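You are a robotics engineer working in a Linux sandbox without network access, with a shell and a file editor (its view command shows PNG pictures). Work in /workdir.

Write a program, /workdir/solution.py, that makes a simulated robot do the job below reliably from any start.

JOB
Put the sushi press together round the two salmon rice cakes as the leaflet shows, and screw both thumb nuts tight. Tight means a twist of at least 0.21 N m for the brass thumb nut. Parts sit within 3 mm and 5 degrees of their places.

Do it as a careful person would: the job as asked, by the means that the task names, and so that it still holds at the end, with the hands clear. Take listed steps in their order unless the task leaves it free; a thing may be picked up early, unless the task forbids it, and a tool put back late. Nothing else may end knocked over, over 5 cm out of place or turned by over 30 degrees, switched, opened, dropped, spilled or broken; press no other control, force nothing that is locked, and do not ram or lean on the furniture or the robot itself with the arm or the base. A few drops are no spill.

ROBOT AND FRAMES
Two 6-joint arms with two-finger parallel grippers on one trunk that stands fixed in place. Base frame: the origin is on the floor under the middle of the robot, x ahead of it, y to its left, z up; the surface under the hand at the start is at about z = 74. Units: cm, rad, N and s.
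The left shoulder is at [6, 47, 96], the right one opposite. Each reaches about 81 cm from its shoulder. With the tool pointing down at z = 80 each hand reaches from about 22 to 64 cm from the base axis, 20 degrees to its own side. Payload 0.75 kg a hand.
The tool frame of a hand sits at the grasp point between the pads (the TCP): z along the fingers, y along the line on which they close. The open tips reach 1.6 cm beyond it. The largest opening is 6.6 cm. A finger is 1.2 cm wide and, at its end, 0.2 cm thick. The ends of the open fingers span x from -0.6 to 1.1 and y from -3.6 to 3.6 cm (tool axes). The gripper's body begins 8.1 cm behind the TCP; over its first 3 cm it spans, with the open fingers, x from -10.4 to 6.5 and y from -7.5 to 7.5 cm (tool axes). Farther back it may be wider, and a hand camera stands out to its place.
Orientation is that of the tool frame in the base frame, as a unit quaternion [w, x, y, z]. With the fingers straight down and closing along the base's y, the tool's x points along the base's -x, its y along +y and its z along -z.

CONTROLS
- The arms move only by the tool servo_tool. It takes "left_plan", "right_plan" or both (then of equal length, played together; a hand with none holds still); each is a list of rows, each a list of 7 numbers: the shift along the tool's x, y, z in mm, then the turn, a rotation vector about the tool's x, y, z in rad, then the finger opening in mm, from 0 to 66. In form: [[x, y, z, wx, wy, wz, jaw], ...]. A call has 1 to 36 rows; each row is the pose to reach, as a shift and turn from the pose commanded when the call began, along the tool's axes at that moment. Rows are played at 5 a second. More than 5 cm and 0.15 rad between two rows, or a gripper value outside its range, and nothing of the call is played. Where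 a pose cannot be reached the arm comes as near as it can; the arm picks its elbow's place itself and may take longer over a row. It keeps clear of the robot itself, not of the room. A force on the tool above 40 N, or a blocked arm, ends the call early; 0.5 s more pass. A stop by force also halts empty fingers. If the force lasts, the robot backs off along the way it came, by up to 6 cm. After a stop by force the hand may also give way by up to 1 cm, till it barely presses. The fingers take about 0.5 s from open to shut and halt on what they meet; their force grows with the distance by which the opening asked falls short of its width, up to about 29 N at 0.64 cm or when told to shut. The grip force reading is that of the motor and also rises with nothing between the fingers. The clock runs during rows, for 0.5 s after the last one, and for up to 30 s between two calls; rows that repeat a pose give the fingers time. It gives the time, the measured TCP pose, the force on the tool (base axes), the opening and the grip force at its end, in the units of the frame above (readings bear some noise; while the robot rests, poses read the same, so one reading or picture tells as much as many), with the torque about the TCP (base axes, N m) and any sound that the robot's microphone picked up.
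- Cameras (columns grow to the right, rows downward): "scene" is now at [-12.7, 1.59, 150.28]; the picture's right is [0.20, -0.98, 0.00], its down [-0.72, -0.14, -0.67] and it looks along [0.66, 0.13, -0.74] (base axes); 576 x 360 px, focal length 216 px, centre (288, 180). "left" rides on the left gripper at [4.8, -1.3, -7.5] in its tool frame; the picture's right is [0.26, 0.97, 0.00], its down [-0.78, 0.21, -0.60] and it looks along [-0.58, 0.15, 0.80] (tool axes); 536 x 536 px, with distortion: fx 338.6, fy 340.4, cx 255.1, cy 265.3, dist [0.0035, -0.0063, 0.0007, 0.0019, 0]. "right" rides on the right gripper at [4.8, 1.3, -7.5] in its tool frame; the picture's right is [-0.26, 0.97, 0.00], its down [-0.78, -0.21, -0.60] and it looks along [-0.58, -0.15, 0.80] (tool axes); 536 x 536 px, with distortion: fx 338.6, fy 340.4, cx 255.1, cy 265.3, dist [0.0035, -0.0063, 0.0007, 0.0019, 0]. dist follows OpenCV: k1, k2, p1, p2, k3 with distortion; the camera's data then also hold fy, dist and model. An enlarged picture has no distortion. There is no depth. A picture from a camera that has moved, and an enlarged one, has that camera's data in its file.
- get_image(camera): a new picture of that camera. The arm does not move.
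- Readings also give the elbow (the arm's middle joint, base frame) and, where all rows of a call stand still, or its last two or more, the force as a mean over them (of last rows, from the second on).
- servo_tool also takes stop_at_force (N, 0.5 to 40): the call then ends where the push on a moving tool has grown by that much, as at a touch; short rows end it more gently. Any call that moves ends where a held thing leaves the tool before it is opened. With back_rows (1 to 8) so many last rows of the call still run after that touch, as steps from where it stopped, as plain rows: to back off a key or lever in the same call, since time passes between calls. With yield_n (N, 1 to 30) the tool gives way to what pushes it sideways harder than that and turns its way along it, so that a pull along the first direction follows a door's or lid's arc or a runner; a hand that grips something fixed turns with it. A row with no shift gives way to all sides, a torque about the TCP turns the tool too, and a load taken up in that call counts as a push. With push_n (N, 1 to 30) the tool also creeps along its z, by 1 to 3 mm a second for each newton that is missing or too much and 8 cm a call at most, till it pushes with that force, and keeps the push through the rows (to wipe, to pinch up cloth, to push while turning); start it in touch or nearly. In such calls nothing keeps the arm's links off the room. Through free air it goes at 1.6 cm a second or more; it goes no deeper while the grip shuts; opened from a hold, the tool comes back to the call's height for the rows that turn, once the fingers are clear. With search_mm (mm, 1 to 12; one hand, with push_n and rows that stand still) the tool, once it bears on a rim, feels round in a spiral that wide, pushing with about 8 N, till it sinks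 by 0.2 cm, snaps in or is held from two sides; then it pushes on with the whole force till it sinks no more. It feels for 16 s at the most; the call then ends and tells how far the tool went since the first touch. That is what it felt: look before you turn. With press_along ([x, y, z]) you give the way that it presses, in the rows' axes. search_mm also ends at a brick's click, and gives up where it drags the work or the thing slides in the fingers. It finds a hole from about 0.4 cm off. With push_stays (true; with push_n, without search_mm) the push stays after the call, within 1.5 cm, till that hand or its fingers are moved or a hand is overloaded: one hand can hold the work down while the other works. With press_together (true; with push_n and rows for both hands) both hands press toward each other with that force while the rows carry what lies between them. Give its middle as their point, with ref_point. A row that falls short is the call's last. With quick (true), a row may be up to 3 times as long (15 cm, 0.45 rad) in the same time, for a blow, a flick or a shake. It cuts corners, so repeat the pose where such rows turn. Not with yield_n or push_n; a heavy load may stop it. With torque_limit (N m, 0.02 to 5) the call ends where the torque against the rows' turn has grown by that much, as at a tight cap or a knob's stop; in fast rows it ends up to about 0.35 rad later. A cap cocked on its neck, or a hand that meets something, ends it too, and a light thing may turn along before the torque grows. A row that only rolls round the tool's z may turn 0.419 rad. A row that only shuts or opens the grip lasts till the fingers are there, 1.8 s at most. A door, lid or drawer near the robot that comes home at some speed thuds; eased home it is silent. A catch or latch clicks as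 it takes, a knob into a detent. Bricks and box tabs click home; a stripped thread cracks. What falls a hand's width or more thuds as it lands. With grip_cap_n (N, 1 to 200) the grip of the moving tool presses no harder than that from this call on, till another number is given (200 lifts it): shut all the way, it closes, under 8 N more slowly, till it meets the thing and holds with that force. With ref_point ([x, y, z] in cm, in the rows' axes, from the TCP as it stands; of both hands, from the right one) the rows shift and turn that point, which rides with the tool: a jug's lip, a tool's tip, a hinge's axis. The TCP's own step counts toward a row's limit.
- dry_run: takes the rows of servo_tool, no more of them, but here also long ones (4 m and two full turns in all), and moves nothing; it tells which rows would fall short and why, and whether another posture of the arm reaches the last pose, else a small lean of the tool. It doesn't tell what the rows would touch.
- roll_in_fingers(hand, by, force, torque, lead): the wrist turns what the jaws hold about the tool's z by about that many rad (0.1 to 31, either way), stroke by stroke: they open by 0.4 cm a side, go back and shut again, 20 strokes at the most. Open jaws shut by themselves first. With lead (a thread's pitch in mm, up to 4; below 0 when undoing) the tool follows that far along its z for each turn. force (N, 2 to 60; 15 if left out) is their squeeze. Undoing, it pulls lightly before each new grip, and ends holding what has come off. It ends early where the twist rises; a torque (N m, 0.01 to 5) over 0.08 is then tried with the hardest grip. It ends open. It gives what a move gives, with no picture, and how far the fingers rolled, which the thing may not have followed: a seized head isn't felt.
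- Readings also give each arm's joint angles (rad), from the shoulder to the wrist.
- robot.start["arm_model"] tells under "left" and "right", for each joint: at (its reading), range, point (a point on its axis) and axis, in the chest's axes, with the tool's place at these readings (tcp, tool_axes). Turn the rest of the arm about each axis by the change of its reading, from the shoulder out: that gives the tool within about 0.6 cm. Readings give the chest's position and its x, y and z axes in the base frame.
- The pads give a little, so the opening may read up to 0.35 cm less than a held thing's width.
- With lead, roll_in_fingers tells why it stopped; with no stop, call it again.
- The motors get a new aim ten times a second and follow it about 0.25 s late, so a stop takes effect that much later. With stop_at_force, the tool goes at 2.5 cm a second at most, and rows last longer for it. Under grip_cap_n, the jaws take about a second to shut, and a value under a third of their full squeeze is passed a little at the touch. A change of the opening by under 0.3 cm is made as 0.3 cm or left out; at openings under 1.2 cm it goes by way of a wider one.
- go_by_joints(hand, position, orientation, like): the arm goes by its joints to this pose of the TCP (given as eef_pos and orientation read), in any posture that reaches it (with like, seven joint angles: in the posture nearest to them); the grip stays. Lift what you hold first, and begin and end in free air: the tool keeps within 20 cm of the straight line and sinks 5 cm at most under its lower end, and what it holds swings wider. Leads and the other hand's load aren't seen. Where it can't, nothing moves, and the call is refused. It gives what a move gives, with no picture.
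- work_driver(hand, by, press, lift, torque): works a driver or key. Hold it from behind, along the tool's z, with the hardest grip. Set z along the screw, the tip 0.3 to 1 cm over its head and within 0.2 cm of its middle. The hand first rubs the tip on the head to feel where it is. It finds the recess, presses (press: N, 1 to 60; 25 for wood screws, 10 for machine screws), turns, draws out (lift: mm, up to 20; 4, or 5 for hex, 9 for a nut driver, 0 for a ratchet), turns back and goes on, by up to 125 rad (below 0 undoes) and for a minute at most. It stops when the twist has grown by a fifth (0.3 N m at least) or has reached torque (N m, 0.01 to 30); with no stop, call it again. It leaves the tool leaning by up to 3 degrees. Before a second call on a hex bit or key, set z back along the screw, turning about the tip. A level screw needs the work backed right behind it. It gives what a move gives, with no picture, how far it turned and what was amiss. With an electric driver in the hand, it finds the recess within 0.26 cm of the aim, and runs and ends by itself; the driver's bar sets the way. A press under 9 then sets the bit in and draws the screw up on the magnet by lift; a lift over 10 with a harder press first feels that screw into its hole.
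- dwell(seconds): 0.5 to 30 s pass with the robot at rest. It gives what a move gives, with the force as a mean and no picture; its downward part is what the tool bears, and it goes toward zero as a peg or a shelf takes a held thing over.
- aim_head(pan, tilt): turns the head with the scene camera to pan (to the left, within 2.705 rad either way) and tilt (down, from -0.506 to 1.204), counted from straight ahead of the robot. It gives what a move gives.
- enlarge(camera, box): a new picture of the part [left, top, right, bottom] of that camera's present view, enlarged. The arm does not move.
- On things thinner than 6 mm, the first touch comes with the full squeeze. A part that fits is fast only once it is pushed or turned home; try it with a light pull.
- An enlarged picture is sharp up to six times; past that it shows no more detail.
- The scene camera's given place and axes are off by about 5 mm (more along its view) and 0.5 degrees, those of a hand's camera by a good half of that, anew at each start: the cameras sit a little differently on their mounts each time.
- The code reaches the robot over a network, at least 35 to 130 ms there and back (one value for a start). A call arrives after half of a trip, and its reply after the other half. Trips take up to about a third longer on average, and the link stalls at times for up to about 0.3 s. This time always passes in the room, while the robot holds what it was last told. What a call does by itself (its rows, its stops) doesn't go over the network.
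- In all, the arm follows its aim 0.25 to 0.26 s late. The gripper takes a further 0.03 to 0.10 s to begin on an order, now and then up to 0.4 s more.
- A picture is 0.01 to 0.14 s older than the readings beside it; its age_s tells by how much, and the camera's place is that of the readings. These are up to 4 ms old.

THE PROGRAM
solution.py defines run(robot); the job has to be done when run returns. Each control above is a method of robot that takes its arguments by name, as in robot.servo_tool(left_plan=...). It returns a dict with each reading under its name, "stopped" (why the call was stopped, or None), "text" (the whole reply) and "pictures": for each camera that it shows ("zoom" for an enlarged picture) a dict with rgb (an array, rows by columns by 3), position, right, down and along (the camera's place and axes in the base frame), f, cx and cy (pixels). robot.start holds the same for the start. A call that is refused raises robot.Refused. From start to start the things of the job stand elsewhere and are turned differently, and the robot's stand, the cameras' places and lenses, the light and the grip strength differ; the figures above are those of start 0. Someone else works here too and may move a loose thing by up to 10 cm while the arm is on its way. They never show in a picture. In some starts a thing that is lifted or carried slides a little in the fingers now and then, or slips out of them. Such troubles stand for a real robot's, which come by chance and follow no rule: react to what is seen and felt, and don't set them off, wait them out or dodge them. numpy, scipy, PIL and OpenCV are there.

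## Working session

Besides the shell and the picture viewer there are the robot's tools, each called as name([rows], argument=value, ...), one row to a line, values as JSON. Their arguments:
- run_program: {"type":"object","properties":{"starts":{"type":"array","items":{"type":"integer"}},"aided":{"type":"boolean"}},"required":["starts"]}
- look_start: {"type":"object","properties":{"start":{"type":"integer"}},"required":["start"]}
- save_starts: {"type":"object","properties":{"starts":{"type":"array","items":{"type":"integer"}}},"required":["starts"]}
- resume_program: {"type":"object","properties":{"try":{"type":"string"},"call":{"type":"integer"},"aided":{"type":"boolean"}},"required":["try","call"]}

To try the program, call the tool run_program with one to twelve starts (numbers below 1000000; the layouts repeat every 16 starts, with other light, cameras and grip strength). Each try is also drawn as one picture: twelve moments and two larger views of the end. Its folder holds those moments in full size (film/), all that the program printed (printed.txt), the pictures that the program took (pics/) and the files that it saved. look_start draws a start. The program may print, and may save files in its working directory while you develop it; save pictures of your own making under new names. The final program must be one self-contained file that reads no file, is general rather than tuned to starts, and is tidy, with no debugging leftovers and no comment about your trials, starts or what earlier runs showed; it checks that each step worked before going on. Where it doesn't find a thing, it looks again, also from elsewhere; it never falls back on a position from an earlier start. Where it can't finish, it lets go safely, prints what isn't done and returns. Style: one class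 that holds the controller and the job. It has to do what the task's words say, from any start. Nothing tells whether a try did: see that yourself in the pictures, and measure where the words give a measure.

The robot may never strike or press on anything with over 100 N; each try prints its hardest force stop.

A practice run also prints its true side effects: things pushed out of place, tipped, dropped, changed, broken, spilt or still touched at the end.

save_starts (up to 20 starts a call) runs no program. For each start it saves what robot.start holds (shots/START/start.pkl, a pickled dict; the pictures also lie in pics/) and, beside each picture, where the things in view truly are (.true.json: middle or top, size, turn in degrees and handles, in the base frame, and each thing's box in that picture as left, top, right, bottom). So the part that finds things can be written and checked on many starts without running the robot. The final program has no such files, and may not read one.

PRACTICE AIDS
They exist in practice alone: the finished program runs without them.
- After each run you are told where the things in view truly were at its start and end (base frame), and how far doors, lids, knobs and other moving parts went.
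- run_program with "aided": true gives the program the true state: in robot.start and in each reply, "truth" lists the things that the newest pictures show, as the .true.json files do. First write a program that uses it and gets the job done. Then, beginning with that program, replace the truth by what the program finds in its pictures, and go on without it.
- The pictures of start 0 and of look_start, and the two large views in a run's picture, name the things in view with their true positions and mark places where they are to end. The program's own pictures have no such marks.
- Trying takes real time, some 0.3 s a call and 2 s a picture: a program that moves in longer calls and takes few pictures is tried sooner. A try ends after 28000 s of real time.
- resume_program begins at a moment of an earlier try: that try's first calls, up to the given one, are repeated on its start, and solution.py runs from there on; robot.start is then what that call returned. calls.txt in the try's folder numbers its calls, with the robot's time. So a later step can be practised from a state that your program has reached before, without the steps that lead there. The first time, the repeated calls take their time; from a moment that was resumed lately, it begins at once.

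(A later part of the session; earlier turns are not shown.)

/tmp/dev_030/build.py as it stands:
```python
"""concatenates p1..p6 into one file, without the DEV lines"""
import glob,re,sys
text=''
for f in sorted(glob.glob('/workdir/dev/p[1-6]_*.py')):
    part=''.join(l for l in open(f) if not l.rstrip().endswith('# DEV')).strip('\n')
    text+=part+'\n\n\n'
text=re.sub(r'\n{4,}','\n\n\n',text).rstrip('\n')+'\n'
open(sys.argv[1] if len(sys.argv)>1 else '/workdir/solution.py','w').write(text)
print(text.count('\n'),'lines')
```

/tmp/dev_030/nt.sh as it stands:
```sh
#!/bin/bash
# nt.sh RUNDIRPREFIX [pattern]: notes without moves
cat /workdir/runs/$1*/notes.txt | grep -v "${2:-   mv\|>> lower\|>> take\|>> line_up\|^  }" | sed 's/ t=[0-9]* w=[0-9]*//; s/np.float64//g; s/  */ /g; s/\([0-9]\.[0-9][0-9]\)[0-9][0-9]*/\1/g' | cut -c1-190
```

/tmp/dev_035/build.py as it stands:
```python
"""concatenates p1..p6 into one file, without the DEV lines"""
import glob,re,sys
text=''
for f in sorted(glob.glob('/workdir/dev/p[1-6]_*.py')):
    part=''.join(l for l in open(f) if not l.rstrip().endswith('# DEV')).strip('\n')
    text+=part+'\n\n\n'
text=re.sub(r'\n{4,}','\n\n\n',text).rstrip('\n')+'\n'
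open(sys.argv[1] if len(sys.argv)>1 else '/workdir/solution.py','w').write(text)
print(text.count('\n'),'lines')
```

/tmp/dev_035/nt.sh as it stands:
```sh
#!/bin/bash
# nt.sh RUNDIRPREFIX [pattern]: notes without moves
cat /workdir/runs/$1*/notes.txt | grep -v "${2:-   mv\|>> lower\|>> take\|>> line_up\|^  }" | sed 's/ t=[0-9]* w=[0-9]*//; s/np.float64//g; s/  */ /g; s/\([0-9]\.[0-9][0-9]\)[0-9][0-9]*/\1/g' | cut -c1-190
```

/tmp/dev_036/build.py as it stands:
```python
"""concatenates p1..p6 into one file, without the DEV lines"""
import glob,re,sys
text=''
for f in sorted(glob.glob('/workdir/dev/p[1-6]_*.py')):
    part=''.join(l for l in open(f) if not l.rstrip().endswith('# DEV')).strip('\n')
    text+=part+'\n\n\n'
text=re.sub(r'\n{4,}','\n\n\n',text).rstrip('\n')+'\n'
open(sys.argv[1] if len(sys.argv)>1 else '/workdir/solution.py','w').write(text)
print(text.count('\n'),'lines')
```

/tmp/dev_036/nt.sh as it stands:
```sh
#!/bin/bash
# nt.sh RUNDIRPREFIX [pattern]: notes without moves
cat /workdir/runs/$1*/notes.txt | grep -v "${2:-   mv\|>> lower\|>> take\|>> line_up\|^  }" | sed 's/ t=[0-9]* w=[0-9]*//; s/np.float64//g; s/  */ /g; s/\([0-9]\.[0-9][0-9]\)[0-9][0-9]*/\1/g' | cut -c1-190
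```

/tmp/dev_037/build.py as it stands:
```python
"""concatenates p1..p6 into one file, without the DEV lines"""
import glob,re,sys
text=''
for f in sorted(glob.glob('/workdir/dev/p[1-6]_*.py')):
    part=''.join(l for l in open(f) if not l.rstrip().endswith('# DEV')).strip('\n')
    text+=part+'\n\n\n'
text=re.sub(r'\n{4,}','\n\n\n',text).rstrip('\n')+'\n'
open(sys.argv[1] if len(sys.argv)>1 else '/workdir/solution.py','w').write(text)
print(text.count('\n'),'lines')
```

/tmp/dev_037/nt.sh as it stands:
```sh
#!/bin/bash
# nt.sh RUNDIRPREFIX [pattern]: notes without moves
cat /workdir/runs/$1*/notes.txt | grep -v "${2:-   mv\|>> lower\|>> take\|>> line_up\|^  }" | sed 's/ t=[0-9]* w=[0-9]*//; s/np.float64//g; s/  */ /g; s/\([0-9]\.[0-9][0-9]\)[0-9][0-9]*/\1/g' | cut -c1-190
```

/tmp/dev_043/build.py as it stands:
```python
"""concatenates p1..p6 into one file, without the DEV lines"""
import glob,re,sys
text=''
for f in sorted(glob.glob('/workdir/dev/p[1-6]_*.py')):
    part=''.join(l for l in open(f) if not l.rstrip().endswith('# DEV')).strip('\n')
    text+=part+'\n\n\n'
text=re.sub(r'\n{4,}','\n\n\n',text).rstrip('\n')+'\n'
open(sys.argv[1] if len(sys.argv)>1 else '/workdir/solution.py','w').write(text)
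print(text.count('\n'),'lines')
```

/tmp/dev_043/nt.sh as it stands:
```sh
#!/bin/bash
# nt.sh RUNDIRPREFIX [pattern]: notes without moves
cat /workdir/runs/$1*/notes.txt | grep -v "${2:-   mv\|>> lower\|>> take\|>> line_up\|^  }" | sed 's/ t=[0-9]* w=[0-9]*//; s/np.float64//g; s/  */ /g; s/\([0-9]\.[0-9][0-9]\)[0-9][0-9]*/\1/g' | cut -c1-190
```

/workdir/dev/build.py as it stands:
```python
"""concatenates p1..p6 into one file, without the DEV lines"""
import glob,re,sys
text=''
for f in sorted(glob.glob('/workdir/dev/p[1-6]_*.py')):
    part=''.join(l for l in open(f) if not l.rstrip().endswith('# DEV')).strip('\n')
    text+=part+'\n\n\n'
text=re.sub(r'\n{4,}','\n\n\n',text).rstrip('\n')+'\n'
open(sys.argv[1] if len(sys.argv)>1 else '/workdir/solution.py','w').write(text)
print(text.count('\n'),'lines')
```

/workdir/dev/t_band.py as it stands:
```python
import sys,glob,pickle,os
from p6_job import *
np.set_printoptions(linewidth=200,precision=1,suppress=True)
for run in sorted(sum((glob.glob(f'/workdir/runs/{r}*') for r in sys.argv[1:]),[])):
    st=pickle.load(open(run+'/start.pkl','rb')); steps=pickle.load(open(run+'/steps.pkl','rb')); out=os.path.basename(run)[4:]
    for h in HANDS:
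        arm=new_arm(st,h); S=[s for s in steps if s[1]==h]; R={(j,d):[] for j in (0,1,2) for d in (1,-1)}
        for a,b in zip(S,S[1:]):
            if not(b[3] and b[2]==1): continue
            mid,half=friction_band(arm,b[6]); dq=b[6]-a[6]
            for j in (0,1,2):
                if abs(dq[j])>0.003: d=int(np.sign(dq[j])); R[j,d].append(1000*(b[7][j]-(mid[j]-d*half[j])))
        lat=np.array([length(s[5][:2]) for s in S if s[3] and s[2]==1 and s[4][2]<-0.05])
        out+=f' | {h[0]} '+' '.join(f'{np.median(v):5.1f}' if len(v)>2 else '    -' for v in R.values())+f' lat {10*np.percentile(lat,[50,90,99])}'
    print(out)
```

run_program(starts=[632,620,640,641,642,643,644,645,646,647,648,649], aided=false)

```text
start 632: the program ran to its end; ended at 1660 s after 1209 calls; force stops 0; side effects: none; picture: runs/046_start632/film.png
truly, at the start (base frame, cm): sushi press base middle [56.8, 5.6, 80.3], turned -101.0 degrees; long slotted board middle [41.9, 31.6, 76.4], turned -58.0 degrees; salmon rice cake middle [35.0, -7.0, 76.4], turned -93.0 degrees; pressing block middle [46.0, -18.2, 75.8], turned -89.0 degrees; long slotted board middle [50.9, 33.8, 76.4], turned -83.0 degrees; salmon rice cake middle [34.0, -14.9, 76.4], turned -100.0 degrees; pressing block middle [54.1, -16.0, 75.8], turned -116.0 degrees; short slotted board middle [64.2, 38.3, 76.1], turned -10.0 degrees; short slotted board middle [65.4, 30.8, 76.1], turned -6.0 degrees; short slotted board middle [59.6, 25.8, 76.1], turned 3.0 degrees; clamp bar middle [43.2, 3.8, 74.8], turned -88.0 degrees; brass thumb nut middle [63.0, -16.9, 74.8], turned 90.0 degrees; brass thumb nut middle [71.7, -22.9, 74.8], turned 53.0 degrees; blue oblong platter middle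 [34.5, -11.0, 74.4], turned -97.0 degrees
truly, at the end (base frame, cm): sushi press base middle [38.9, 12.9, 80.3], turned -102.0 degrees; long slotted board middle [35.8, 13.5, 78.2], turned -102.0 degrees; pressing block middle [39.5, 16.1, 81.4], turned -12.0 degrees; long slotted board middle [42.1, 12.2, 78.2], turned -102.0 degrees; pressing block middle [38.2, 9.7, 81.4], turned -102.0 degrees; short slotted board middle [40.2, 19.1, 78.5], turned -12.0 degrees; short slotted board middle [37.6, 6.6, 78.5], turned -12.0 degrees; short slotted board middle [38.9, 12.9, 78.5], turned -12.0 degrees; clamp bar middle [38.9, 12.9, 84.0], turned -102.0 degrees; brass thumb nut middle [41.2, 23.8, 85.7], turned 158.0 degrees; brass thumb nut middle [36.7, 1.9, 85.7], turned 81.0 degrees
The press is together, and both nuts are tight.

start 620: the program ran to its end; ended at 1520 s after 1084 calls; force stops 0; side effects: none; picture: runs/046_start620/film.png
truly, at the start (base frame, cm): sushi press base middle [55.1, 7.8, 80.3], turned -101.0 degrees; long slotted board middle [44.8, 37.5, 76.4], turned -82.0 degrees; salmon rice cake middle [39.1, -15.6, 76.4], turned -102.0 degrees; pressing block middle [53.1, -12.8, 75.8], turned -94.0 degrees; long slotted board middle [52.1, 36.7, 76.4], turned -89.0 degrees; salmon rice cake middle [36.9, -23.3, 76.4], turned -109.0 degrees; pressing block middle [56.7, -24.1, 75.8], turned -82.0 degrees; short slotted board middle [61.7, 40.7, 76.1], turned 16.0 degrees; short slotted board middle [66.3, 33.9, 76.1], turned 15.0 degrees; short slotted board middle [60.8, 27.4, 76.1], turned 10.0 degrees; clamp bar middle [40.5, 5.3, 74.8], turned -99.0 degrees; brass thumb nut middle [66.6, -15.0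, 74.8], turned 64.0 degrees; brass thumb nut middle [65.3, -27.3, 74.8], turned 79.0 degrees; blue oblong platter middle [38.0, -19.5, 74.4], turned -106.0 degrees
truly, at the end (base frame, cm): sushi press base middle [31.5, 5.1, 80.3], turned -93.0 degrees; long slotted board middle [28.3, 5.2, 78.2], turned -93.0 degrees; pressing block middle [31.6, 8.2, 81.4], turned -93.0 degrees; long slotted board middle [34.7, 4.9, 78.2], turned -93.0 degrees; salmon rice cake middle [31.7, 8.4, 78.0], turned -93.0 degrees; pressing block middle [31.3, 1.8, 81.4], turned -3.0 degrees; short slotted board middle [31.5, 5.1, 78.5], turned -3.0 degrees; short slotted board middle [31.2, -1.3, 78.5], turned -3.0 degrees; short slotted board middle [31.8, 11.5, 78.5], turned -3.0 degrees; clamp bar middle [31.5, 5.1, 84.0], turned -93.0 degrees; brass thumb nut middle [31.0, -6.1, 85.7], turned 106.0 degrees; brass thumb nut middle [32.1, 16.3, 85.7], turned 118.0 degrees; blue oblong platter middle [38.0, -19.5, 74.4], turned -106.0 degrees
The press is together, and both nuts are tight.

start 640: the program ran to its end; ended at 1575 s after 1137 calls; force stops 0; side effects: none; picture: runs/046_start640/film.png
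truly, at the start (base frame, cm): sushi press base middle [56.8, 3.0, 80.3], turned -90.0 degrees; long slotted board middle [41.0, 29.4, 76.4], turned -117.0 degrees; salmon rice cake middle [42.7, -20.0, 76.4], turned -61.0 degrees; pressing block middle [55.6, -15.0, 75.8], turned -94.0 degrees; long slotted board middle [51.6, 31.5, 76.4], turned -92.0 degrees; salmon rice cake middle [46.1, -27.3, 76.4], turned -68.0 degrees; pressing block middle [55.6, -26.6, 75.8], turned -86.0 degrees; short slotted board middle [66.2, 41.6, 76.1], turned 10.0 degrees; short slotted board middle [60.9, 33.8, 76.1], turned 13.0 degrees; short slotted board middle [60.8, 28.1, 76.1], turned -3.0 degrees; clamp bar middle [42.5, 5.4, 74.8], turned -104.0 degrees; brass thumb nut middle [62.1, -17.7, 74.8], turned 89.0 degrees; brass thumb nut middle [64.9, -24.7, 74.8], turned 55.0 degrees; blue oblong platter middle [44.4, -23.7, 74.4], turned -65.0 degrees
truly, at the end (base frame, cm): sushi press base middle [32.2, 0.5, 80.3], turned -89.0 degrees; long slotted board middle [35.4, 0.6, 78.2], turned 91.0 degrees; salmon rice cake middle [32.2, 3.7, 78.0], turned -89.0 degrees; pressing block middle [32.1, 3.7, 81.4], turned -89.0 degrees; long slotted board middle [29.0, 0.5, 78.2], turned -89.0 degrees; pressing block middle [32.2, -2.7, 81.4], turned 1.0 degrees; short slotted board middle [32.3, -5.8, 78.5], turned 1.0 degrees; short slotted board middle [32.2, 0.5, 78.5], turned 1.0 degrees; short slotted board middle [32.1, 6.9, 78.5], turned 1.0 degrees; clamp bar middle [32.1, 0.5, 84.0], turned -89.0 degrees; brass thumb nut middle [32.0, 11.7, 85.7], turned 80.0 degrees; brass thumb nut middle [32.3, -10.7, 85.7], turned 143.0 degrees; blue oblong platter middle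 [44.4, -23.7, 74.4], turned -65.0 degrees
Trouble: the block is not where it was.
The press is together, and both nuts are tight.

start 641: the program ran to its end; ended at 1590 s after 1103 calls; force stops 0; side effects: none; picture: runs/046_start641/film.png
truly, at the start (base frame, cm): sushi press base middle [58.4, 5.4, 80.3], turned -86.0 degrees; long slotted board middle [35.8, 29.8, 76.4], turned -53.0 degrees; salmon rice cake middle [41.2, -14.0, 76.4], turned -84.0 degrees; pressing block middle [54.6, -14.6, 75.8], turned -97.0 degrees; long slotted board middle [46.6, 31.5, 76.4], turned -73.0 degrees; salmon rice cake middle [41.5, -22.0, 76.4], turned -91.0 degrees; pressing block middle [55.5, -25.1, 75.8], turned -72.0 degrees; short slotted board middle [57.9, 40.9, 76.1], turned -25.0 degrees; short slotted board middle [58.2, 33.6, 76.1], turned 4.0 degrees; short slotted board middle [57.2, 29.3, 76.1], turned 3.0 degrees; clamp bar middle [42.1, 4.7, 74.8], turned -68.0 degrees; brass thumb nut middle [65.8, -16.2, 74.8], turned 96.0 degrees; brass thumb nut middle [70.0, -26.0, 74.8], turned 69.0 degrees; blue oblong platter middle [41.3, -18.0, 74.4], turned -88.0 degrees
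truly, at the end (base frame, cm): sushi press base middle [34.6, 6.1, 80.3], turned -80.0 degrees; long slotted board middle [31.4, 5.5, 78.2], turned -80.0 degrees; pressing block middle [35.1, 2.9, 81.4], turned -80.0 degrees; long slotted board middle [37.7, 6.6, 78.2], turned -80.0 degrees; pressing block middle [33.9, 9.2, 81.4], turned 10.0 degrees; short slotted board middle [34.5, 6.0, 78.5], turned 10.0 degrees; short slotted board middle [33.4, 12.3, 78.5], turned 10.0 degrees; short slotted board middle [35.7, -0.2, 78.5], turned 10.0 degrees; clamp bar middle [34.5, 6.1, 84.0], turned -80.0 degrees; brass thumb nut middle [32.6, 17.1, 85.7], turned 44.0 degrees; brass thumb nut middle [36.6, -5.0, 85.7], turned 151.0 degrees
The press is together, and both nuts are tight.

start 642: the program ran to its end; ended at 1617 s after 1126 calls; force stops 0; side effects: none; picture: runs/046_start642/film.png
truly, at the start (base frame, cm): sushi press base middle [57.9, 5.5, 80.3], turned -77.0 degrees; long slotted board middle [44.5, 28.2, 76.4], turned -88.0 degrees; salmon rice cake middle [42.2, -16.6, 76.4], turned -104.0 degrees; pressing block middle [54.9, -13.8, 75.8], turned -94.0 degrees; long slotted board middle [49.3, 33.2, 76.4], turned -88.0 degrees; salmon rice cake middle [39.8, -24.2, 76.4], turned -111.0 degrees; pressing block middle [55.9, -24.4, 75.8], turned -93.0 degrees; short slotted board middle [64.6, 41.6, 76.1], turned -5.0 degrees; short slotted board middle [63.9, 36.4, 76.1], turned 2.0 degrees; short slotted board middle [65.6, 23.0, 76.1], turned -2.0 degrees; clamp bar middle [42.4, 3.4, 74.8], turned -99.0 degrees; brass thumb nut middle [62.9, -16.2, 74.8], turned 104.0 degrees; brass thumb nut middle [62.6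, -27.5, 74.8], turned 107.0 degrees; blue oblong platter middle [41.0, -20.4, 74.4], turned -108.0 degrees
truly, at the end (base frame, cm): sushi press base middle [32.8, 4.2, 80.3], turned -90.0 degrees; long slotted board middle [29.6, 4.2, 78.2], turned -90.0 degrees; pressing block middle [32.9, 7.3, 81.4], turned -90.0 degrees; long slotted board middle [36.0, 4.1, 78.2], turned -90.0 degrees; salmon rice cake middle [32.8, 7.4, 78.0], turned -91.0 degrees; pressing block middle [32.7, 0.9, 81.4], turned -90.0 degrees; short slotted board middle [32.8, 4.1, 78.5], turned -1.0 degrees; short slotted board middle [32.8, 10.5, 78.5], turned 0.0 degrees; short slotted board middle [32.7, -2.2, 78.5], turned -1.0 degrees; clamp bar middle [32.9, 4.1, 84.0], turned -90.0 degrees; brass thumb nut middle [32.8, 15.4, 85.7], turned 173.0 degrees; brass thumb nut middle [32.7, -7.0, 85.7], turned 66.0 degrees; blue oblong platter middle [41.0, -20.4, 74.4], turned -108.0 degrees
Trouble: stopped in row 31 (left hand): the held thing left the tool; the commanded pose is now the measured one.
Trouble: stopped in row 3 (left hand): the held thing left the tool; the commanded pose is now the measured one.
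The press is together, and both nuts are tight.

start 643: the program ran to its end; ended at 1641 s after 1106 calls; force stops 0; side effects: none; picture: runs/046_start643/film.png
truly, at the start (base frame, cm): sushi press base middle [57.3, 5.0, 80.3], turned -90.0 degrees; long slotted board middle [39.6, 26.5, 76.4], turned -83.0 degrees; salmon rice cake middle [38.2, -19.2, 76.4], turned -57.0 degrees; pressing block middle [55.0, -15.8, 75.8], turned -74.0 degrees; long slotted board middle [48.7, 34.0, 76.4], turned -108.0 degrees; salmon rice cake middle [42.1, -26.2, 76.4], turned -64.0 degrees; pressing block middle [54.6, -28.2, 75.8], turned -68.0 degrees; short slotted board middle [64.4, 42.3, 76.1], turned 20.0 degrees; short slotted board middle [67.4, 31.2, 76.1], turned 6.0 degrees; short slotted board middle [54.1, 21.4, 76.1], turned 5.0 degrees; clamp bar middle [43.6, 2.1, 74.8], turned -71.0 degrees; brass thumb nut middle [62.9, -17.9, 74.8], turned 113.0 degrees; brass thumb nut middle [64.4, -23.2, 74.8], turned 85.0 degrees; blue oblong platter middle [40.1, -22.7, 74.4], turned -61.0 degrees
truly, at the end (base frame, cm): sushi press base middle [31.9, 0.9, 80.3], turned -92.0 degrees; long slotted board middle [28.7, 1.0, 78.2], turned -92.0 degrees; pressing block middle [32.0, 4.1, 81.4], turned -2.0 degrees; long slotted board middle [35.1, 0.7, 78.2], turned 88.0 degrees; pressing block middle [31.8, -2.4, 81.4], turned -2.0 degrees; short slotted board middle [32.2, 7.3, 78.5], turned -2.0 degrees; short slotted board middle [31.7, -5.5, 78.5], turned -2.0 degrees; short slotted board middle [31.9, 0.9, 78.5], turned -2.0 degrees; clamp bar middle [31.9, 0.9, 84.0], turned -92.0 degrees; brass thumb nut middle [32.3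, 12.1, 85.7], turned -176.0 degrees; brass thumb nut middle [31.6, -10.3, 85.7], turned 170.0 degrees; blue oblong platter middle [40.1, -22.7, 74.4], turned -60.0 degrees
Trouble: the block is not where it was.
The press is together, and both nuts are tight.

start 644: the program ran to its end; ended at 1549 s after 1080 calls; force stops 0; side effects: none; picture: runs/046_start644/film.png
truly, at the start (base frame, cm): sushi press base middle [56.0, 5.7, 80.3], turned -74.0 degrees; long slotted board middle [43.8, 34.5, 76.4], turned -78.0 degrees; salmon rice cake middle [46.5, -18.9, 76.4], turned -82.0 degrees; pressing block middle [55.9, -14.6, 75.8], turned -104.0 degrees; long slotted board middle [50.6, 31.2, 76.4], turned -86.0 degrees; salmon rice cake middle [47.1, -26.9, 76.4], turned -89.0 degrees; pressing block middle [57.9, -27.0, 75.8], turned -115.0 degrees; short slotted board middle [61.7, 38.1, 76.1], turned -15.0 degrees; short slotted board middle [65.1, 32.0, 76.1], turned 19.0 degrees; short slotted board middle [61.2, 24.6, 76.1], turned 14.0 degrees; clamp bar middle [40.2, 8.6, 74.8], turned -81.0 degrees; brass thumb nut middle [64.4, -13.8, 74.8], turned 68.0 degrees; brass thumb nut middle [64.6, -22.3, 74.8], turned 76.0 degrees; blue oblong platter middle [46.8, -22.9, 74.4], turned -86.0 degrees
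truly, at the end (base frame, cm): sushi press base middle [33.2, 2.8, 80.3], turned -91.0 degrees; long slotted board middle [29.9, 2.8, 78.2], turned -91.0 degrees; pressing block middle [33.1, 5.9, 81.4], turned -91.0 degrees; long slotted board middle [36.4, 2.7, 78.2], turned -91.0 degrees; pressing block middle [33.1, -0.5, 81.4], turned -90.0 degrees; short slotted board middle [33.2, 2.8, 78.5], turned -1.0 degrees; short slotted board middle [33.1, -3.7, 78.5], turned 0.0 degrees; short slotted board middle [33.2, 9.2, 78.5], turned -1.0 degrees; clamp bar middle [33.1, 2.7, 84.0], turned -91.0 degrees; brass thumb nut middle [33.0, -8.4, 85.7], turned 90.0 degrees; brass thumb nut middle [33.3, 14.0, 85.7], turned 93.0 degrees; blue oblong platter middle [46.8, -22.9, 74.4], turned -86.0 degrees
The press is together, and both nuts are tight.

start 645: the program ran to its end; ended at 1695 s after 1162 calls; force stops 0; side effects: none; picture: runs/046_start645/film.png
truly, at the start (base frame, cm): sushi press base middle [55.8, 4.6, 80.3], turned -85.0 degrees; long slotted board middle [37.1, 33.7, 76.4], turned -102.0 degrees; salmon rice cake middle [43.7, -21.3, 76.4], turned -72.0 degrees; pressing block middle [56.2, -14.3, 75.8], turned -82.0 degrees; long slotted board middle [48.7, 32.0, 76.4], turned -102.0 degrees; salmon rice cake middle [45.6, -29.1, 76.4], turned -79.0 degrees; pressing block middle [58.0, -28.1, 75.8], turned -97.0 degrees; short slotted board middle [63.5, 42.0, 76.1], turned 34.0 degrees; short slotted board middle [69.3, 34.2, 76.1], turned 5.0 degrees; short slotted board middle [60.0, 24.1, 76.1], turned 30.0 degrees; clamp bar middle [39.9, 8.9, 74.8], turned -75.0 degrees; brass thumb nut middle [62.3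, -15.9, 74.8], turned 101.0 degrees; brass thumb nut middle [67.6, -23.1, 74.8], turned 63.0 degrees; blue oblong platter middle [44.6, -25.2, 74.4], turned -76.0 degrees
truly, at the end (base frame, cm): sushi press base middle [31.9, 0.5, 80.3], turned -91.0 degrees; long slotted board middle [28.7, 0.5, 78.2], turned -91.0 degrees; salmon rice cake middle [32.0, 3.8, 78.0], turned -91.0 degrees; pressing block middle [31.9, 3.6, 81.4], turned -91.0 degrees; long slotted board middle [35.1, 0.4, 78.2], turned -91.0 degrees; pressing block middle [31.8, -2.8, 81.4], turned -91.0 degrees; short slotted board middle [31.9, 0.5, 78.5], turned -1.0 degrees; short slotted board middle [31.8, -5.9, 78.5], turned -1.0 degrees; short slotted board middle [32.1, 6.9, 78.5], turned -1.0 degrees; clamp bar middle [31.8, 0.5, 84.0], turned -91.0 degrees; brass thumb nut middle [32.1, 11.7, 85.7], turned 154.0 degrees; brass thumb nut middle [31.7, -10.7, 85.7], turned 92.0 degrees; blue oblong platter middle [44.6, -25.2, 74.4], turned -76.0 degrees
Trouble: the bar is not where it was.
The press is together, and both nuts are tight.

start 646: the program ran to its end; ended at 1529 s after 1090 calls; force stops 0; side effects: none; picture: runs/046_start646/film.png
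truly, at the start (base frame, cm): sushi press base middle [57.4, 5.8, 80.3], turned -84.0 degrees; long slotted board middle [41.0, 31.6, 76.4], turned -66.0 degrees; salmon rice cake middle [35.1, -14.6, 76.4], turned -97.0 degrees; pressing block middle [46.0, -16.8, 75.8], turned -125.0 degrees; long slotted board middle [50.2, 33.5, 76.4], turned -83.0 degrees; salmon rice cake middle [33.6, -22.4, 76.4], turned -104.0 degrees; pressing block middle [55.2, -22.4, 75.8], turned -104.0 degrees; short slotted board middle [65.9, 39.6, 76.1], turned 4.0 degrees; short slotted board middle [65.3, 31.6, 76.1], turned -15.0 degrees; short slotted board middle [59.2, 25.7, 76.1], turned 15.0 degrees; clamp bar middle [40.7, 4.9, 74.8], turned -72.0 degrees; brass thumb nut middle [62.1, -19.2, 74.8], turned 93.0 degrees; brass thumb nut middle [61.9, -26.3, 74.8], turned 92.0 degrees; blue oblong platter middle [34.4, -18.5, 74.4], turned -101.0 degrees
truly, at the end (base frame, cm): sushi press base middle [36.1, 6.4, 80.3], turned -68.0 degrees; long slotted board middle [33.1, 5.1, 78.2], turned -68.0 degrees; pressing block middle [34.9, 9.4, 81.4], turned -68.0 degrees; long slotted board middle [39.0, 7.6, 78.2], turned -68.0 degrees; pressing block middle [37.2, 3.4, 81.4], turned -67.0 degrees; short slotted board middle [33.6, 12.3, 78.5], turned 22.0 degrees; short slotted board middle [38.5, 0.5, 78.5], turned 23.0 degrees; short slotted board middle [36.1, 6.4, 78.5], turned 23.0 degrees; clamp bar middle [36.0, 6.4, 84.0], turned -68.0 degrees; brass thumb nut middle [40.3, -4.0, 85.7], turned 109.0 degrees; brass thumb nut middle [31.8, 16.7, 85.7], turned 128.0 degrees; blue oblong platter middle [34.4, -18.5, 74.4], turned -101.0 degrees
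The press is together, and both nuts are tight.

start 647: the program ran to its end; ended at 1553 s after 1097 calls; force stops 0; side effects: none; picture: runs/046_start647/film.png
truly, at the start (base frame, cm): sushi press base middle [53.2, 4.8, 80.3], turned -89.0 degrees; long slotted board middle [35.6, 30.7, 76.4], turned -124.0 degrees; salmon rice cake middle [39.8, -16.1, 76.4], turned -91.0 degrees; pressing block middle [54.4, -15.2, 75.8], turned -87.0 degrees; long slotted board middle [49.3, 32.9, 76.4], turned -90.0 degrees; salmon rice cake middle [39.1, -24.0, 76.4], turned -98.0 degrees; pressing block middle [58.5, -25.4, 75.8], turned -96.0 degrees; short slotted board middle [72.4, 35.6, 76.1], turned -36.0 degrees; short slotted board middle [57.8, 37.4, 76.1], turned -20.0 degrees; short slotted board middle [61.4, 24.2, 76.1], turned 17.0 degrees; clamp bar middle [42.0, 4.9, 74.8], turned -95.0 degrees; brass thumb nut middle [63.6, -13.5, 74.8], turned 114.0 degrees; brass thumb nut middle [64.8, -24.6, 74.8], turned 111.0 degrees; blue oblong platter middle [39.4, -20.0, 74.4], turned -95.0 degrees
truly, at the end (base frame, cm): sushi press base middle [31.5, 4.2, 80.3], turned -91.0 degrees; long slotted board middle [34.7, 4.2, 78.2], turned 89.0 degrees; pressing block middle [31.6, 7.5, 81.4], turned -91.0 degrees; long slotted board middle [28.3, 4.2, 78.2], turned -91.0 degrees; pressing block middle [31.4, 1.0, 81.4], turned -91.0 degrees; short slotted board middle [31.4, -2.2, 78.5], turned -1.0 degrees; short slotted board middle [31.5, 4.2, 78.5], turned -1.0 degrees; short slotted board middle [31.6, 10.6, 78.5], turned -1.0 degrees; clamp bar middle [31.5, 4.2, 84.0], turned -91.0 degrees; brass thumb nut middle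 [31.3, -7.0, 85.7], turned 146.0 degrees; brass thumb nut middle [31.7, 15.4, 85.7], turned 125.0 degrees; blue oblong platter middle [39.4, -20.0, 74.4], turned -95.0 degrees
The press is together, and both nuts are tight.

start 648: the program ran to its end; ended at 1796 s after 1325 calls; force stops 0; side effects: none; picture: runs/046_start648/film.png
truly, at the start (base frame, cm): sushi press base middle [56.8, 5.6, 80.3], turned -101.0 degrees; long slotted board middle [41.9, 31.6, 76.4], turned -58.0 degrees; salmon rice cake middle [35.0, -7.0, 76.4], turned -93.0 degrees; pressing block middle [46.0, -18.2, 75.8], turned -89.0 degrees; long slotted board middle [50.9, 33.8, 76.4], turned -83.0 degrees; salmon rice cake middle [34.0, -14.9, 76.4], turned -100.0 degrees; pressing block middle [54.1, -16.0, 75.8], turned -116.0 degrees; short slotted board middle [64.2, 38.3, 76.1], turned -10.0 degrees; short slotted board middle [65.4, 30.8, 76.1], turned -6.0 degrees; short slotted board middle [59.6, 25.8, 76.1], turned 3.0 degrees; clamp bar middle [43.2, 3.8, 74.8], turned -88.0 degrees; brass thumb nut middle [63.0, -16.9, 74.8], turned 90.0 degrees; brass thumb nut middle [71.7, -22.9, 74.8], turned 53.0 degrees; blue oblong platter middle [34.5, -11.0, 74.4], turned -97.0 degrees; leaflet middle [81.2, 5.1, 87.3], turned -77.0 degrees
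truly, at the end (base frame, cm): sushi press base middle [47.1, -0.8, 80.3], turned -81.0 degrees; long slotted board middle [43.9, -1.3, 78.2], turned -81.0 degrees; pressing block middle [46.6, 2.4, 81.4], turned -171.0 degrees; long slotted board middle [50.2, -0.4, 78.2], turned -81.0 degrees; pressing block middle [47.5, -4.1, 81.4], turned -81.0 degrees; short slotted board middle [46.1, 5.5, 78.5], turned 9.0 degrees; short slotted board middle [47.0, -0.8, 78.5], turned 9.0 degrees; short slotted board middle [48.0, -7.2, 78.5], turned -171.0 degrees; clamp bar middle [47.0, -0.8, 84.0], turned -81.0 degrees; brass thumb nut middle [45.4, 10.2, 85.7], turned 122.0 degrees; brass thumb nut middle [48.7, -11.9, 85.7], turned 143.0 degrees
Trouble: the cake is not in the fingers as it was.
The press is together, and both nuts are tight.

start 649: the program ran to its end; ended at 1552 s after 1095 calls; force stops 0; side effects: none; picture: runs/046_start649/film.png
truly, at the start (base frame, cm): sushi press base middle [58.5, 4.5, 80.3], turned -60.0 degrees; long slotted board middle [33.9, 32.0, 76.4], turned -86.0 degrees; salmon rice cake middle [40.4, -18.7, 76.4], turned -67.0 degrees; pressing block middle [54.0, -17.0, 75.8], turned -98.0 degrees; long slotted board middle [41.1, 29.6, 76.4], turned -82.0 degrees; salmon rice cake middle [43.0, -26.2, 76.4], turned -74.0 degrees; pressing block middle [55.5, -25.4, 75.8], turned -79.0 degrees; short slotted board middle [56.1, 39.1, 76.1], turned -1.0 degrees; short slotted board middle [66.3, 23.1, 76.1], turned 3.0 degrees; short slotted board middle [51.1, 31.4, 76.1], turned -11.0 degrees; clamp bar middle [40.0, 4.5, 74.8], turned -77.0 degrees; brass thumb nut middle [62.7, -16.1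, 74.8], turned 113.0 degrees; brass thumb nut middle [68.7, -19.0, 74.8], turned 64.0 degrees; blue oblong platter middle [41.7, -22.5, 74.4], turned -71.0 degrees
truly, at the end (base frame, cm): sushi press base middle [33.1, 0.8, 80.3], turned -91.0 degrees; long slotted board middle [36.3, 0.7, 78.2], turned -91.0 degrees; pressing block middle [33.2, 4.0, 81.4], turned -92.0 degrees; long slotted board middle [29.9, 0.8, 78.2], turned -91.0 degrees; pressing block middle [33.1, -2.4, 81.4], turned -1.0 degrees; short slotted board middle [33.2, 7.2, 78.5], turned -1.0 degrees; short slotted board middle [33.0, -5.6, 78.5], turned -1.0 degrees; short slotted board middle [33.1, 0.8, 78.5], turned -1.0 degrees; clamp bar middle [33.1, 0.8, 84.0], turned -91.0 degrees; brass thumb nut middle [33.4, 12.0, 85.7], turned 109.0 degrees; brass thumb nut middle [32.9, -10.4, 85.7], turned 90.0 degrees; blue oblong platter middle [41.7, -22.5, 74.4], turned -71.0 degrees
The press is together, and both nuts are tight.
```

```bash
cd /workdir; cp /tmp/built_043.py solution.py; dev/py dev/t_band.py 046 2>&1 | cut -c1-170; dev/nt.sh 046_start648 | grep -n -B22 -A25 "TROUBLE" | cut -c1-200
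```

```text
start620 | l   0.3   0.3  -1.0   0.3   0.0   0.3 lat [0.7 1.4 2.7] | r  -0.9  -1.5   1.4   1.8  -1.5  -1.2 lat [1.  2.  3.9]
start632 | l  -0.7  -0.8   0.2  -0.1  -0.0   0.5 lat [0.7 1.5 2.7] | r   0.2  -1.1  -0.2  -1.4   1.7   0.7 lat [1.1 1.9 2.1]
start640 | l   1.1  -0.3  -0.3   2.3  -0.8  -0.6 lat [0.8 1.7 2.3] | r   0.7   0.3   0.7  -2.0   0.8   0.5 lat [0.9 1.8 2.7]
start641 | l  -0.3  -1.1  -0.3  -1.7   1.3   1.9 lat [0.8 2.1 3.4] | r   0.1  -0.8  -0.2  -3.8   5.4   2.5 lat [0.9 2.  3.1]
start642 | l  -1.1   1.1  -0.1     -   1.5  -0.6 lat [0.8 1.8 2.7] | r  -0.0   0.0   0.2   1.0   0.2   1.5 lat [1.  2.1 3.5]
start643 | l  -1.6   0.6   0.3   1.2  -0.1  -2.2 lat [0.7 1.4 2.1] | r   0.1  -0.9  -0.2   2.1   0.1   1.8 lat [1.  1.9 2.8]
start644 | l  -0.3  -2.3  -0.8  -1.8   2.9   1.0 lat [0.7 1.5 2.2] | r   0.7   0.4   0.1   2.6   2.1   1.5 lat [0.8 1.6 2.5]
start645 | l   1.4  -0.7   0.2   0.9   0.3   0.0 lat [0.7 1.3 2.1] | r   4.2  -0.5   0.3  -0.5   2.4  -0.3 lat [0.8 1.5 2.8]
start646 | l   0.6   0.3  -0.2  -2.5   0.6  -1.3 lat [0.7 1.4 3.4] | r  -1.5   0.7  -0.3  -0.5   1.9   2.4 lat [0.9 1.8 2.9]
start647 | l  -1.2  -1.3  -0.7  -2.2   2.0   1.7 lat [0.7 1.7 2.3] | r   0.1   0.7   0.7  -0.8   0.2   2.1 lat [0.9 2.  3.6]
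start648 | l   0.2  -0.5   0.7   1.3   2.4  -1.7 lat [0.9 1.6 2.3] | r   0.4  -0.1   0.2  -0.4   1.3   1.9 lat [1.1 1.9 2.8]
start649 | l   0.4  -2.3   0.6  -1.6  -0.1  -0.7 lat [0.8 1.9 3.2] | r   1.3  -0.5   0.8   1.2  -1.2  -1.1 lat [0.9 1.8 2. ]
64-[241] look l hand [ 0.01 -0. -0.02] [-0.1 0.1 0. ] part [-0.02 0.03 0.03] [-0.2 -0.3 -0.1] 0.95 266 obs [-0.02 -0.01 0.02] [-0.1 -0.1 0. ] 
65-[241] seated [-0.01 0.02 0.03 -0.15 -0.3 -0.11] 0.95
66-[249] scan 15 ca0.85 []
67-[249] way cake ('right', (1.81), (0.44))
68-[249] >> fit_part cake
69-[251] look r hand [-0.23 0. 0.08] [-0.2 0.1 0.1] 
70-[253] look r hand [-0.06 0.02 0.03] [-0.1 0. -0. ] 
71-[258] grip right 4.22
72-[259] grip right 4.22
73-[261] look r hand [ 0. 0.04 -0.07] [0.1 0.1 0.1] part [0.02 0.07 0.12] [ 0.5 -0.4 0.2] 0.95 84 obs [-0.06 -0.01 -0. ] [-0. 0. 0.] 
74-[267] look r hand [ 0.17 -0.04 -0.07] [ 0.3 -0.5 -0.3] part [-0.05 -0.02 0.02] [-0.4 0.4 0. ] 1.0 105 obs [0.13 0.03 0.08] [-0.2 0. -0.1] 
75-[271] look r hand [-0.02 0.02 0. ] [-0. 0. 0.] part [ 0. 0. -0.01] [-0.1 0.1 -0. ] 0.97 105 obs [0.01 0.03 0.03] [-0.1 -0. 0. ] 
76-[276] look r hand [-0.03 0.01 -0.01] [ 0. 0.1 -0. ] part [-0.01 -0. 0.01] [-0.1 0.2 0.1] 0.93 104 obs [-0. 0. -0.01] [ 0.1 0. -0.1] 
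77-[276] sink 3.74 left 0.04 off 0.17 [0.01 0. ]
78-[288] look r hand [-0.05 0.05 -0.01] [ 0. 0. -0.] part [0.01 0.01 0.04] [ 0.1 -0.4 -0. ] 0.66 58 obs [-0.04 -0.02 -0. ] [-0. 0. 0.] ca0.7
79-[288] sink 0.15 left -0.17 off 0.19 [0.01 0. ]
80-[294] look r hand [0.02 0.02 0.02] [ 0. 0. -0.] part [0.02 0. 0.03] [-0. -0.2 0. ] 0.39 57 obs [-0.02 0. 0.01] [-0. -0.1 -0. ] ca0.4
81-[297] look r hand [-0.05 -0.05 -0.01] [-0. 0. -0.] part [ 0.03 0.01 -0.08] [ 0.8 -4.1 0.4] 0.57 58 obs [-0.02 0.01 -0.01] [ 0. -0. 0.] ca0.6
82-[302] look r hand [0.03 0.02 0. ] [-0. -0. 0.] part [0.02 0. 0.04] [ 0. -0.1 -0. ] 0.55 40 obs [-0.01 -0.01 0. ] [ 0. -0. -0.] ca0.6
83-[305] look r hand [ 0.01 0.01 -0. ] [-0. -0. 0.] part [ 0.03 0.01 -0.03] [ 0.3 -1.3 -0.1] 0.65 40 obs [-0. -0. 0.] [ 0. -0. -0.] ca0.7
84-[309] look r hand [-0.01 0. -0.01] [ 0. 0. -0.] part [-0.01 -0. 0.02] [ 0.1 -0.2 0.1] 0.55 51 obs [ 0. -0. 0.] [ 0. -0. -0.] ca0.5
85-[312] look r hand [ 0. 0. -0.] [ 0. 0. -0.] part [-0.04 -0.01 0.03] [ 0.3 -0.4 -0.1] 0.47 49 obs [-0. -0. 0.] [ 0. -0. -0.] ca0.5
86:[312] TROUBLE the cake is not in the fingers as it was ['fill', 'fit_part', 'insert', 'line_up']
87-[312] >> free_hand left
88-[317] >> free_hand right
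89-[318] grip right 4.22
90-[322] look r hand [0.04 0. 0.02] [ 0. 0. -0.] part [-0. 0.04 -0.03] [ 0. 0. -0.5] 0.96 67 obs [-0. -0. -0.] [-0. -0. 0.] 
91-[345] scan 15 ca0.83 []
92-[345] way cake ('right', (1.69), (1.29))
93-[345] >> fit_part cake
94-[347] look r hand [-0.08 0.04 0.15] [0.1 0.1 0.1] 
95-[349] look r hand [-0.06 0. 0.08] [-0.2 -0. -0.1] 
96-[355] grip right 3.98
97-[356] grip right 3.98
98-[358] look r hand [-0.06 0.01 -0.01] [ 0. -0.1 -0. ] part [ 0. -0.07 -0.09] [ 0.4 -0.1 0.3] 0.98 64 obs [-0. -0.02 -0. ] [-0. -0. 0.1] 
99-[364] look r hand [ 0.28 -0.1 -0.2 ] [-0. 0.2 -0.1] part [-0.08 -0.02 0.02] [-1.3 0.5 0.1] 0.98 88 obs [ 0.11 -0.01 0.01] [-0. 0.1 0.2] 
100-[368] look r hand [-0.03 0.02 -0.02] [0. 0. 0.1] part [ 0. -0. 0.01] [ 0.2 -0.3 -0. ] 0.96 90 obs [-0. 0.01 -0.02] [ 0. 0.1 -0.1] 
101-[374] look r hand [-0.02 0.02 -0.01] [ 0.1 -0. -0. ] part [-0.02 -0. -0.01] [ 0. -0.3 -0. ] 0.97 91 obs [-0. 0.02 -0.01] [-0. 0. 0.] 
102-[374] sink 3.74 left 0.00 off 0.11 [0.01 0. ]
103-[386] look r hand [-0.04 0.02 0.01] [-0. 0. 0.] part [-0.01 0. 0.03] [-0.1 -0. 0. ] 0.71 48 obs [-0.06 0.01 0. ] [0. 0. 0.] ca0.7
104-[386] sink 0.15 left -0.14 off 0.16 [0.01 0. ]
105-[392] look r hand [-0.01 -0. -0. ] [ 0. -0. 0.] part [0.01 0. 0.03] [ 0.1 -0.1 -0. ] 0.65 49 obs [-0.01 -0.01 0.02] [-0. -0.1 0. ] ca0.7 nu0.0
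106-[401] look r hand [ 0.04 -0.02 -0. ] [ 0. 0. -0.] part [ 0.04 0.01 -0.03] [-0.7 0.3 0.2] 0.84 141 obs [-0.02 -0.03 -0.02] [ 0.1 0. -0.1] le0.3
107-[401] seated [ 0.02 0.01 -0.03 -0.66 0.33 0.22] 0.83
108-[409] scan 15 ca0.83 []
109-[409] way cake ('right', (6.78), (1.29))
110-[409] >> fit_part cake
111-[411] look r hand [-0.24 -0.2 0.2 ] [ 0.4 -0.1 0.1] 
```

View /workdir/runs/046_start648/film.png

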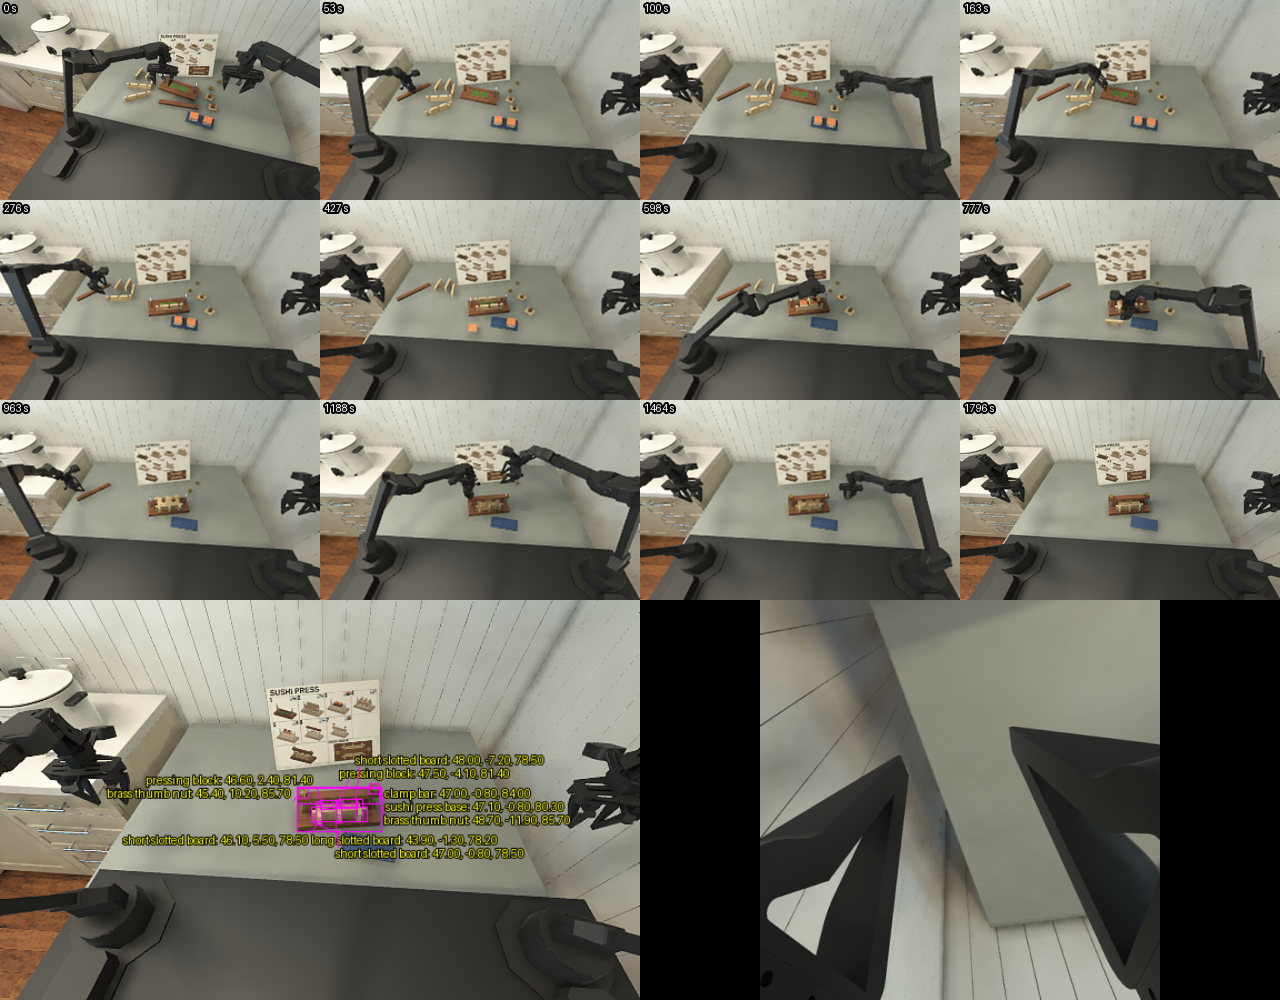

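```bash
cd /workdir; dev/py dev/build.py /tmp/built_047.py; cp -r dev /tmp/dev_047; diff /tmp/built_043.py /tmp/built_047.py; awk 'length>130' /tmp/built_047.py | wc -l; grep -n "DEV\|DEBUG\|note(\|open(\|pickle\|truth" /tmp/built_047.py; grep -n "^class \|^import \|^from " /tmp/built_047.py; sed -n 1,30p /tmp/built_047.py; cp /tmp/built_047.py solution.py; python3 -c "import ast;ast.parse(open('/workdir/solution.py').read())"
```

```text
2066 lines
514c514,517
<     """Gives each edge point the likeliest edge in the picture along its normal, and a weight for it."""
---
>     """Gives each edge point the likeliest edge in the picture along its normal, and a weight for it.
> 
>     Brass that is seen at a glancing angle may be as pale as pine.
>     """
524c527,528
<     own = np.where(hole, own + black, own)
---
>     sheen = odds_at(view, PINE, line) * ((edges.inside == BRASS) & (edges.outside != PINE))[:, None]
>     own, other = own + sheen + black * hole, other + sheen * (edges.outside == BRASS)[:, None]
903c907
<     return (np.array([0, 17.5 + 0.33 * beyond, 6, 0, 0, 0]) / 1000, np.array([2.5, 11.5 + 0.15 * beyond, 5.5, 1, 1.5, 1]) / 1000)
---
>     return np.array([[0, 18.8 + 0.45 * beyond, 6.8, 0, 0.5, 0], [2.3, 13 + 0.22 * beyond, 5.4, 1.2, 1.8, 1.2]]) / 1000
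1176,1177c1180,1183
<     grips = GRIPS[name] + (pinching_grips(name) if now > 15 else [])
<     return best_way(arms, part, *zip(*ends), grips, others, 3.0) if ends else None
---
>     if not ends:
>         return None
>     usual = best_way(arms, part, *zip(*ends), GRIPS[name], others, 3.0) if now < 15 else None
>     return usual or best_way(arms, part, *zip(*ends), GRIPS[name] + pinching_grips(name), others, 3.0)
1621a1628
>                 thing.T = shifted(thing.T, Z * max(0, TABLE_Z - carry(thing.T, thing.model.skin)[:, 2].min()))
0
881:    """Where the tool is believed to be in truth, now or at the joint readings q."""
7:from functools import lru_cache
8:from itertools import combinations, product
9:from types import SimpleNamespace as Record
11:import cv2
12:import numpy as np
13:from scipy.spatial import ConvexHull
14:from scipy.spatial.transform import Rotation
1324:class SushiPressJob:
"""Assembles the sushi press with two arms.

Every part has a small 3-D model. The head camera finds the parts, and the hand cameras refine their
poses by fitting the models' edges to the pictures. One hand carries a part while the other watches it,
so that each part is lined up by what is seen and not by the joint readings. Units: cm, rad, N.
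"""
from functools import lru_cache
from itertools import combinations, product
from types import SimpleNamespace as Record

import cv2
import numpy as np
from scipy.spatial import ConvexHull
from scipy.spatial.transform import Rotation

# ---------------------------------------------------------------- poses

TABLE_Z, TABLE_FRONT, TABLE_BACK, TABLE_SIDE = 74.0, 22.5, 95.0, 66.0
TRUNK_TOP, TRUNK_FRONT = 90.0, 18.0
X, Y, Z = np.eye(3)


def turn(rotvec):
    return cv2.Rodrigues(np.asarray(rotvec, float))[0]


def rotvec_of(R):
    return Rotation.from_matrix(R[:3, :3]).as_rotvec()
```

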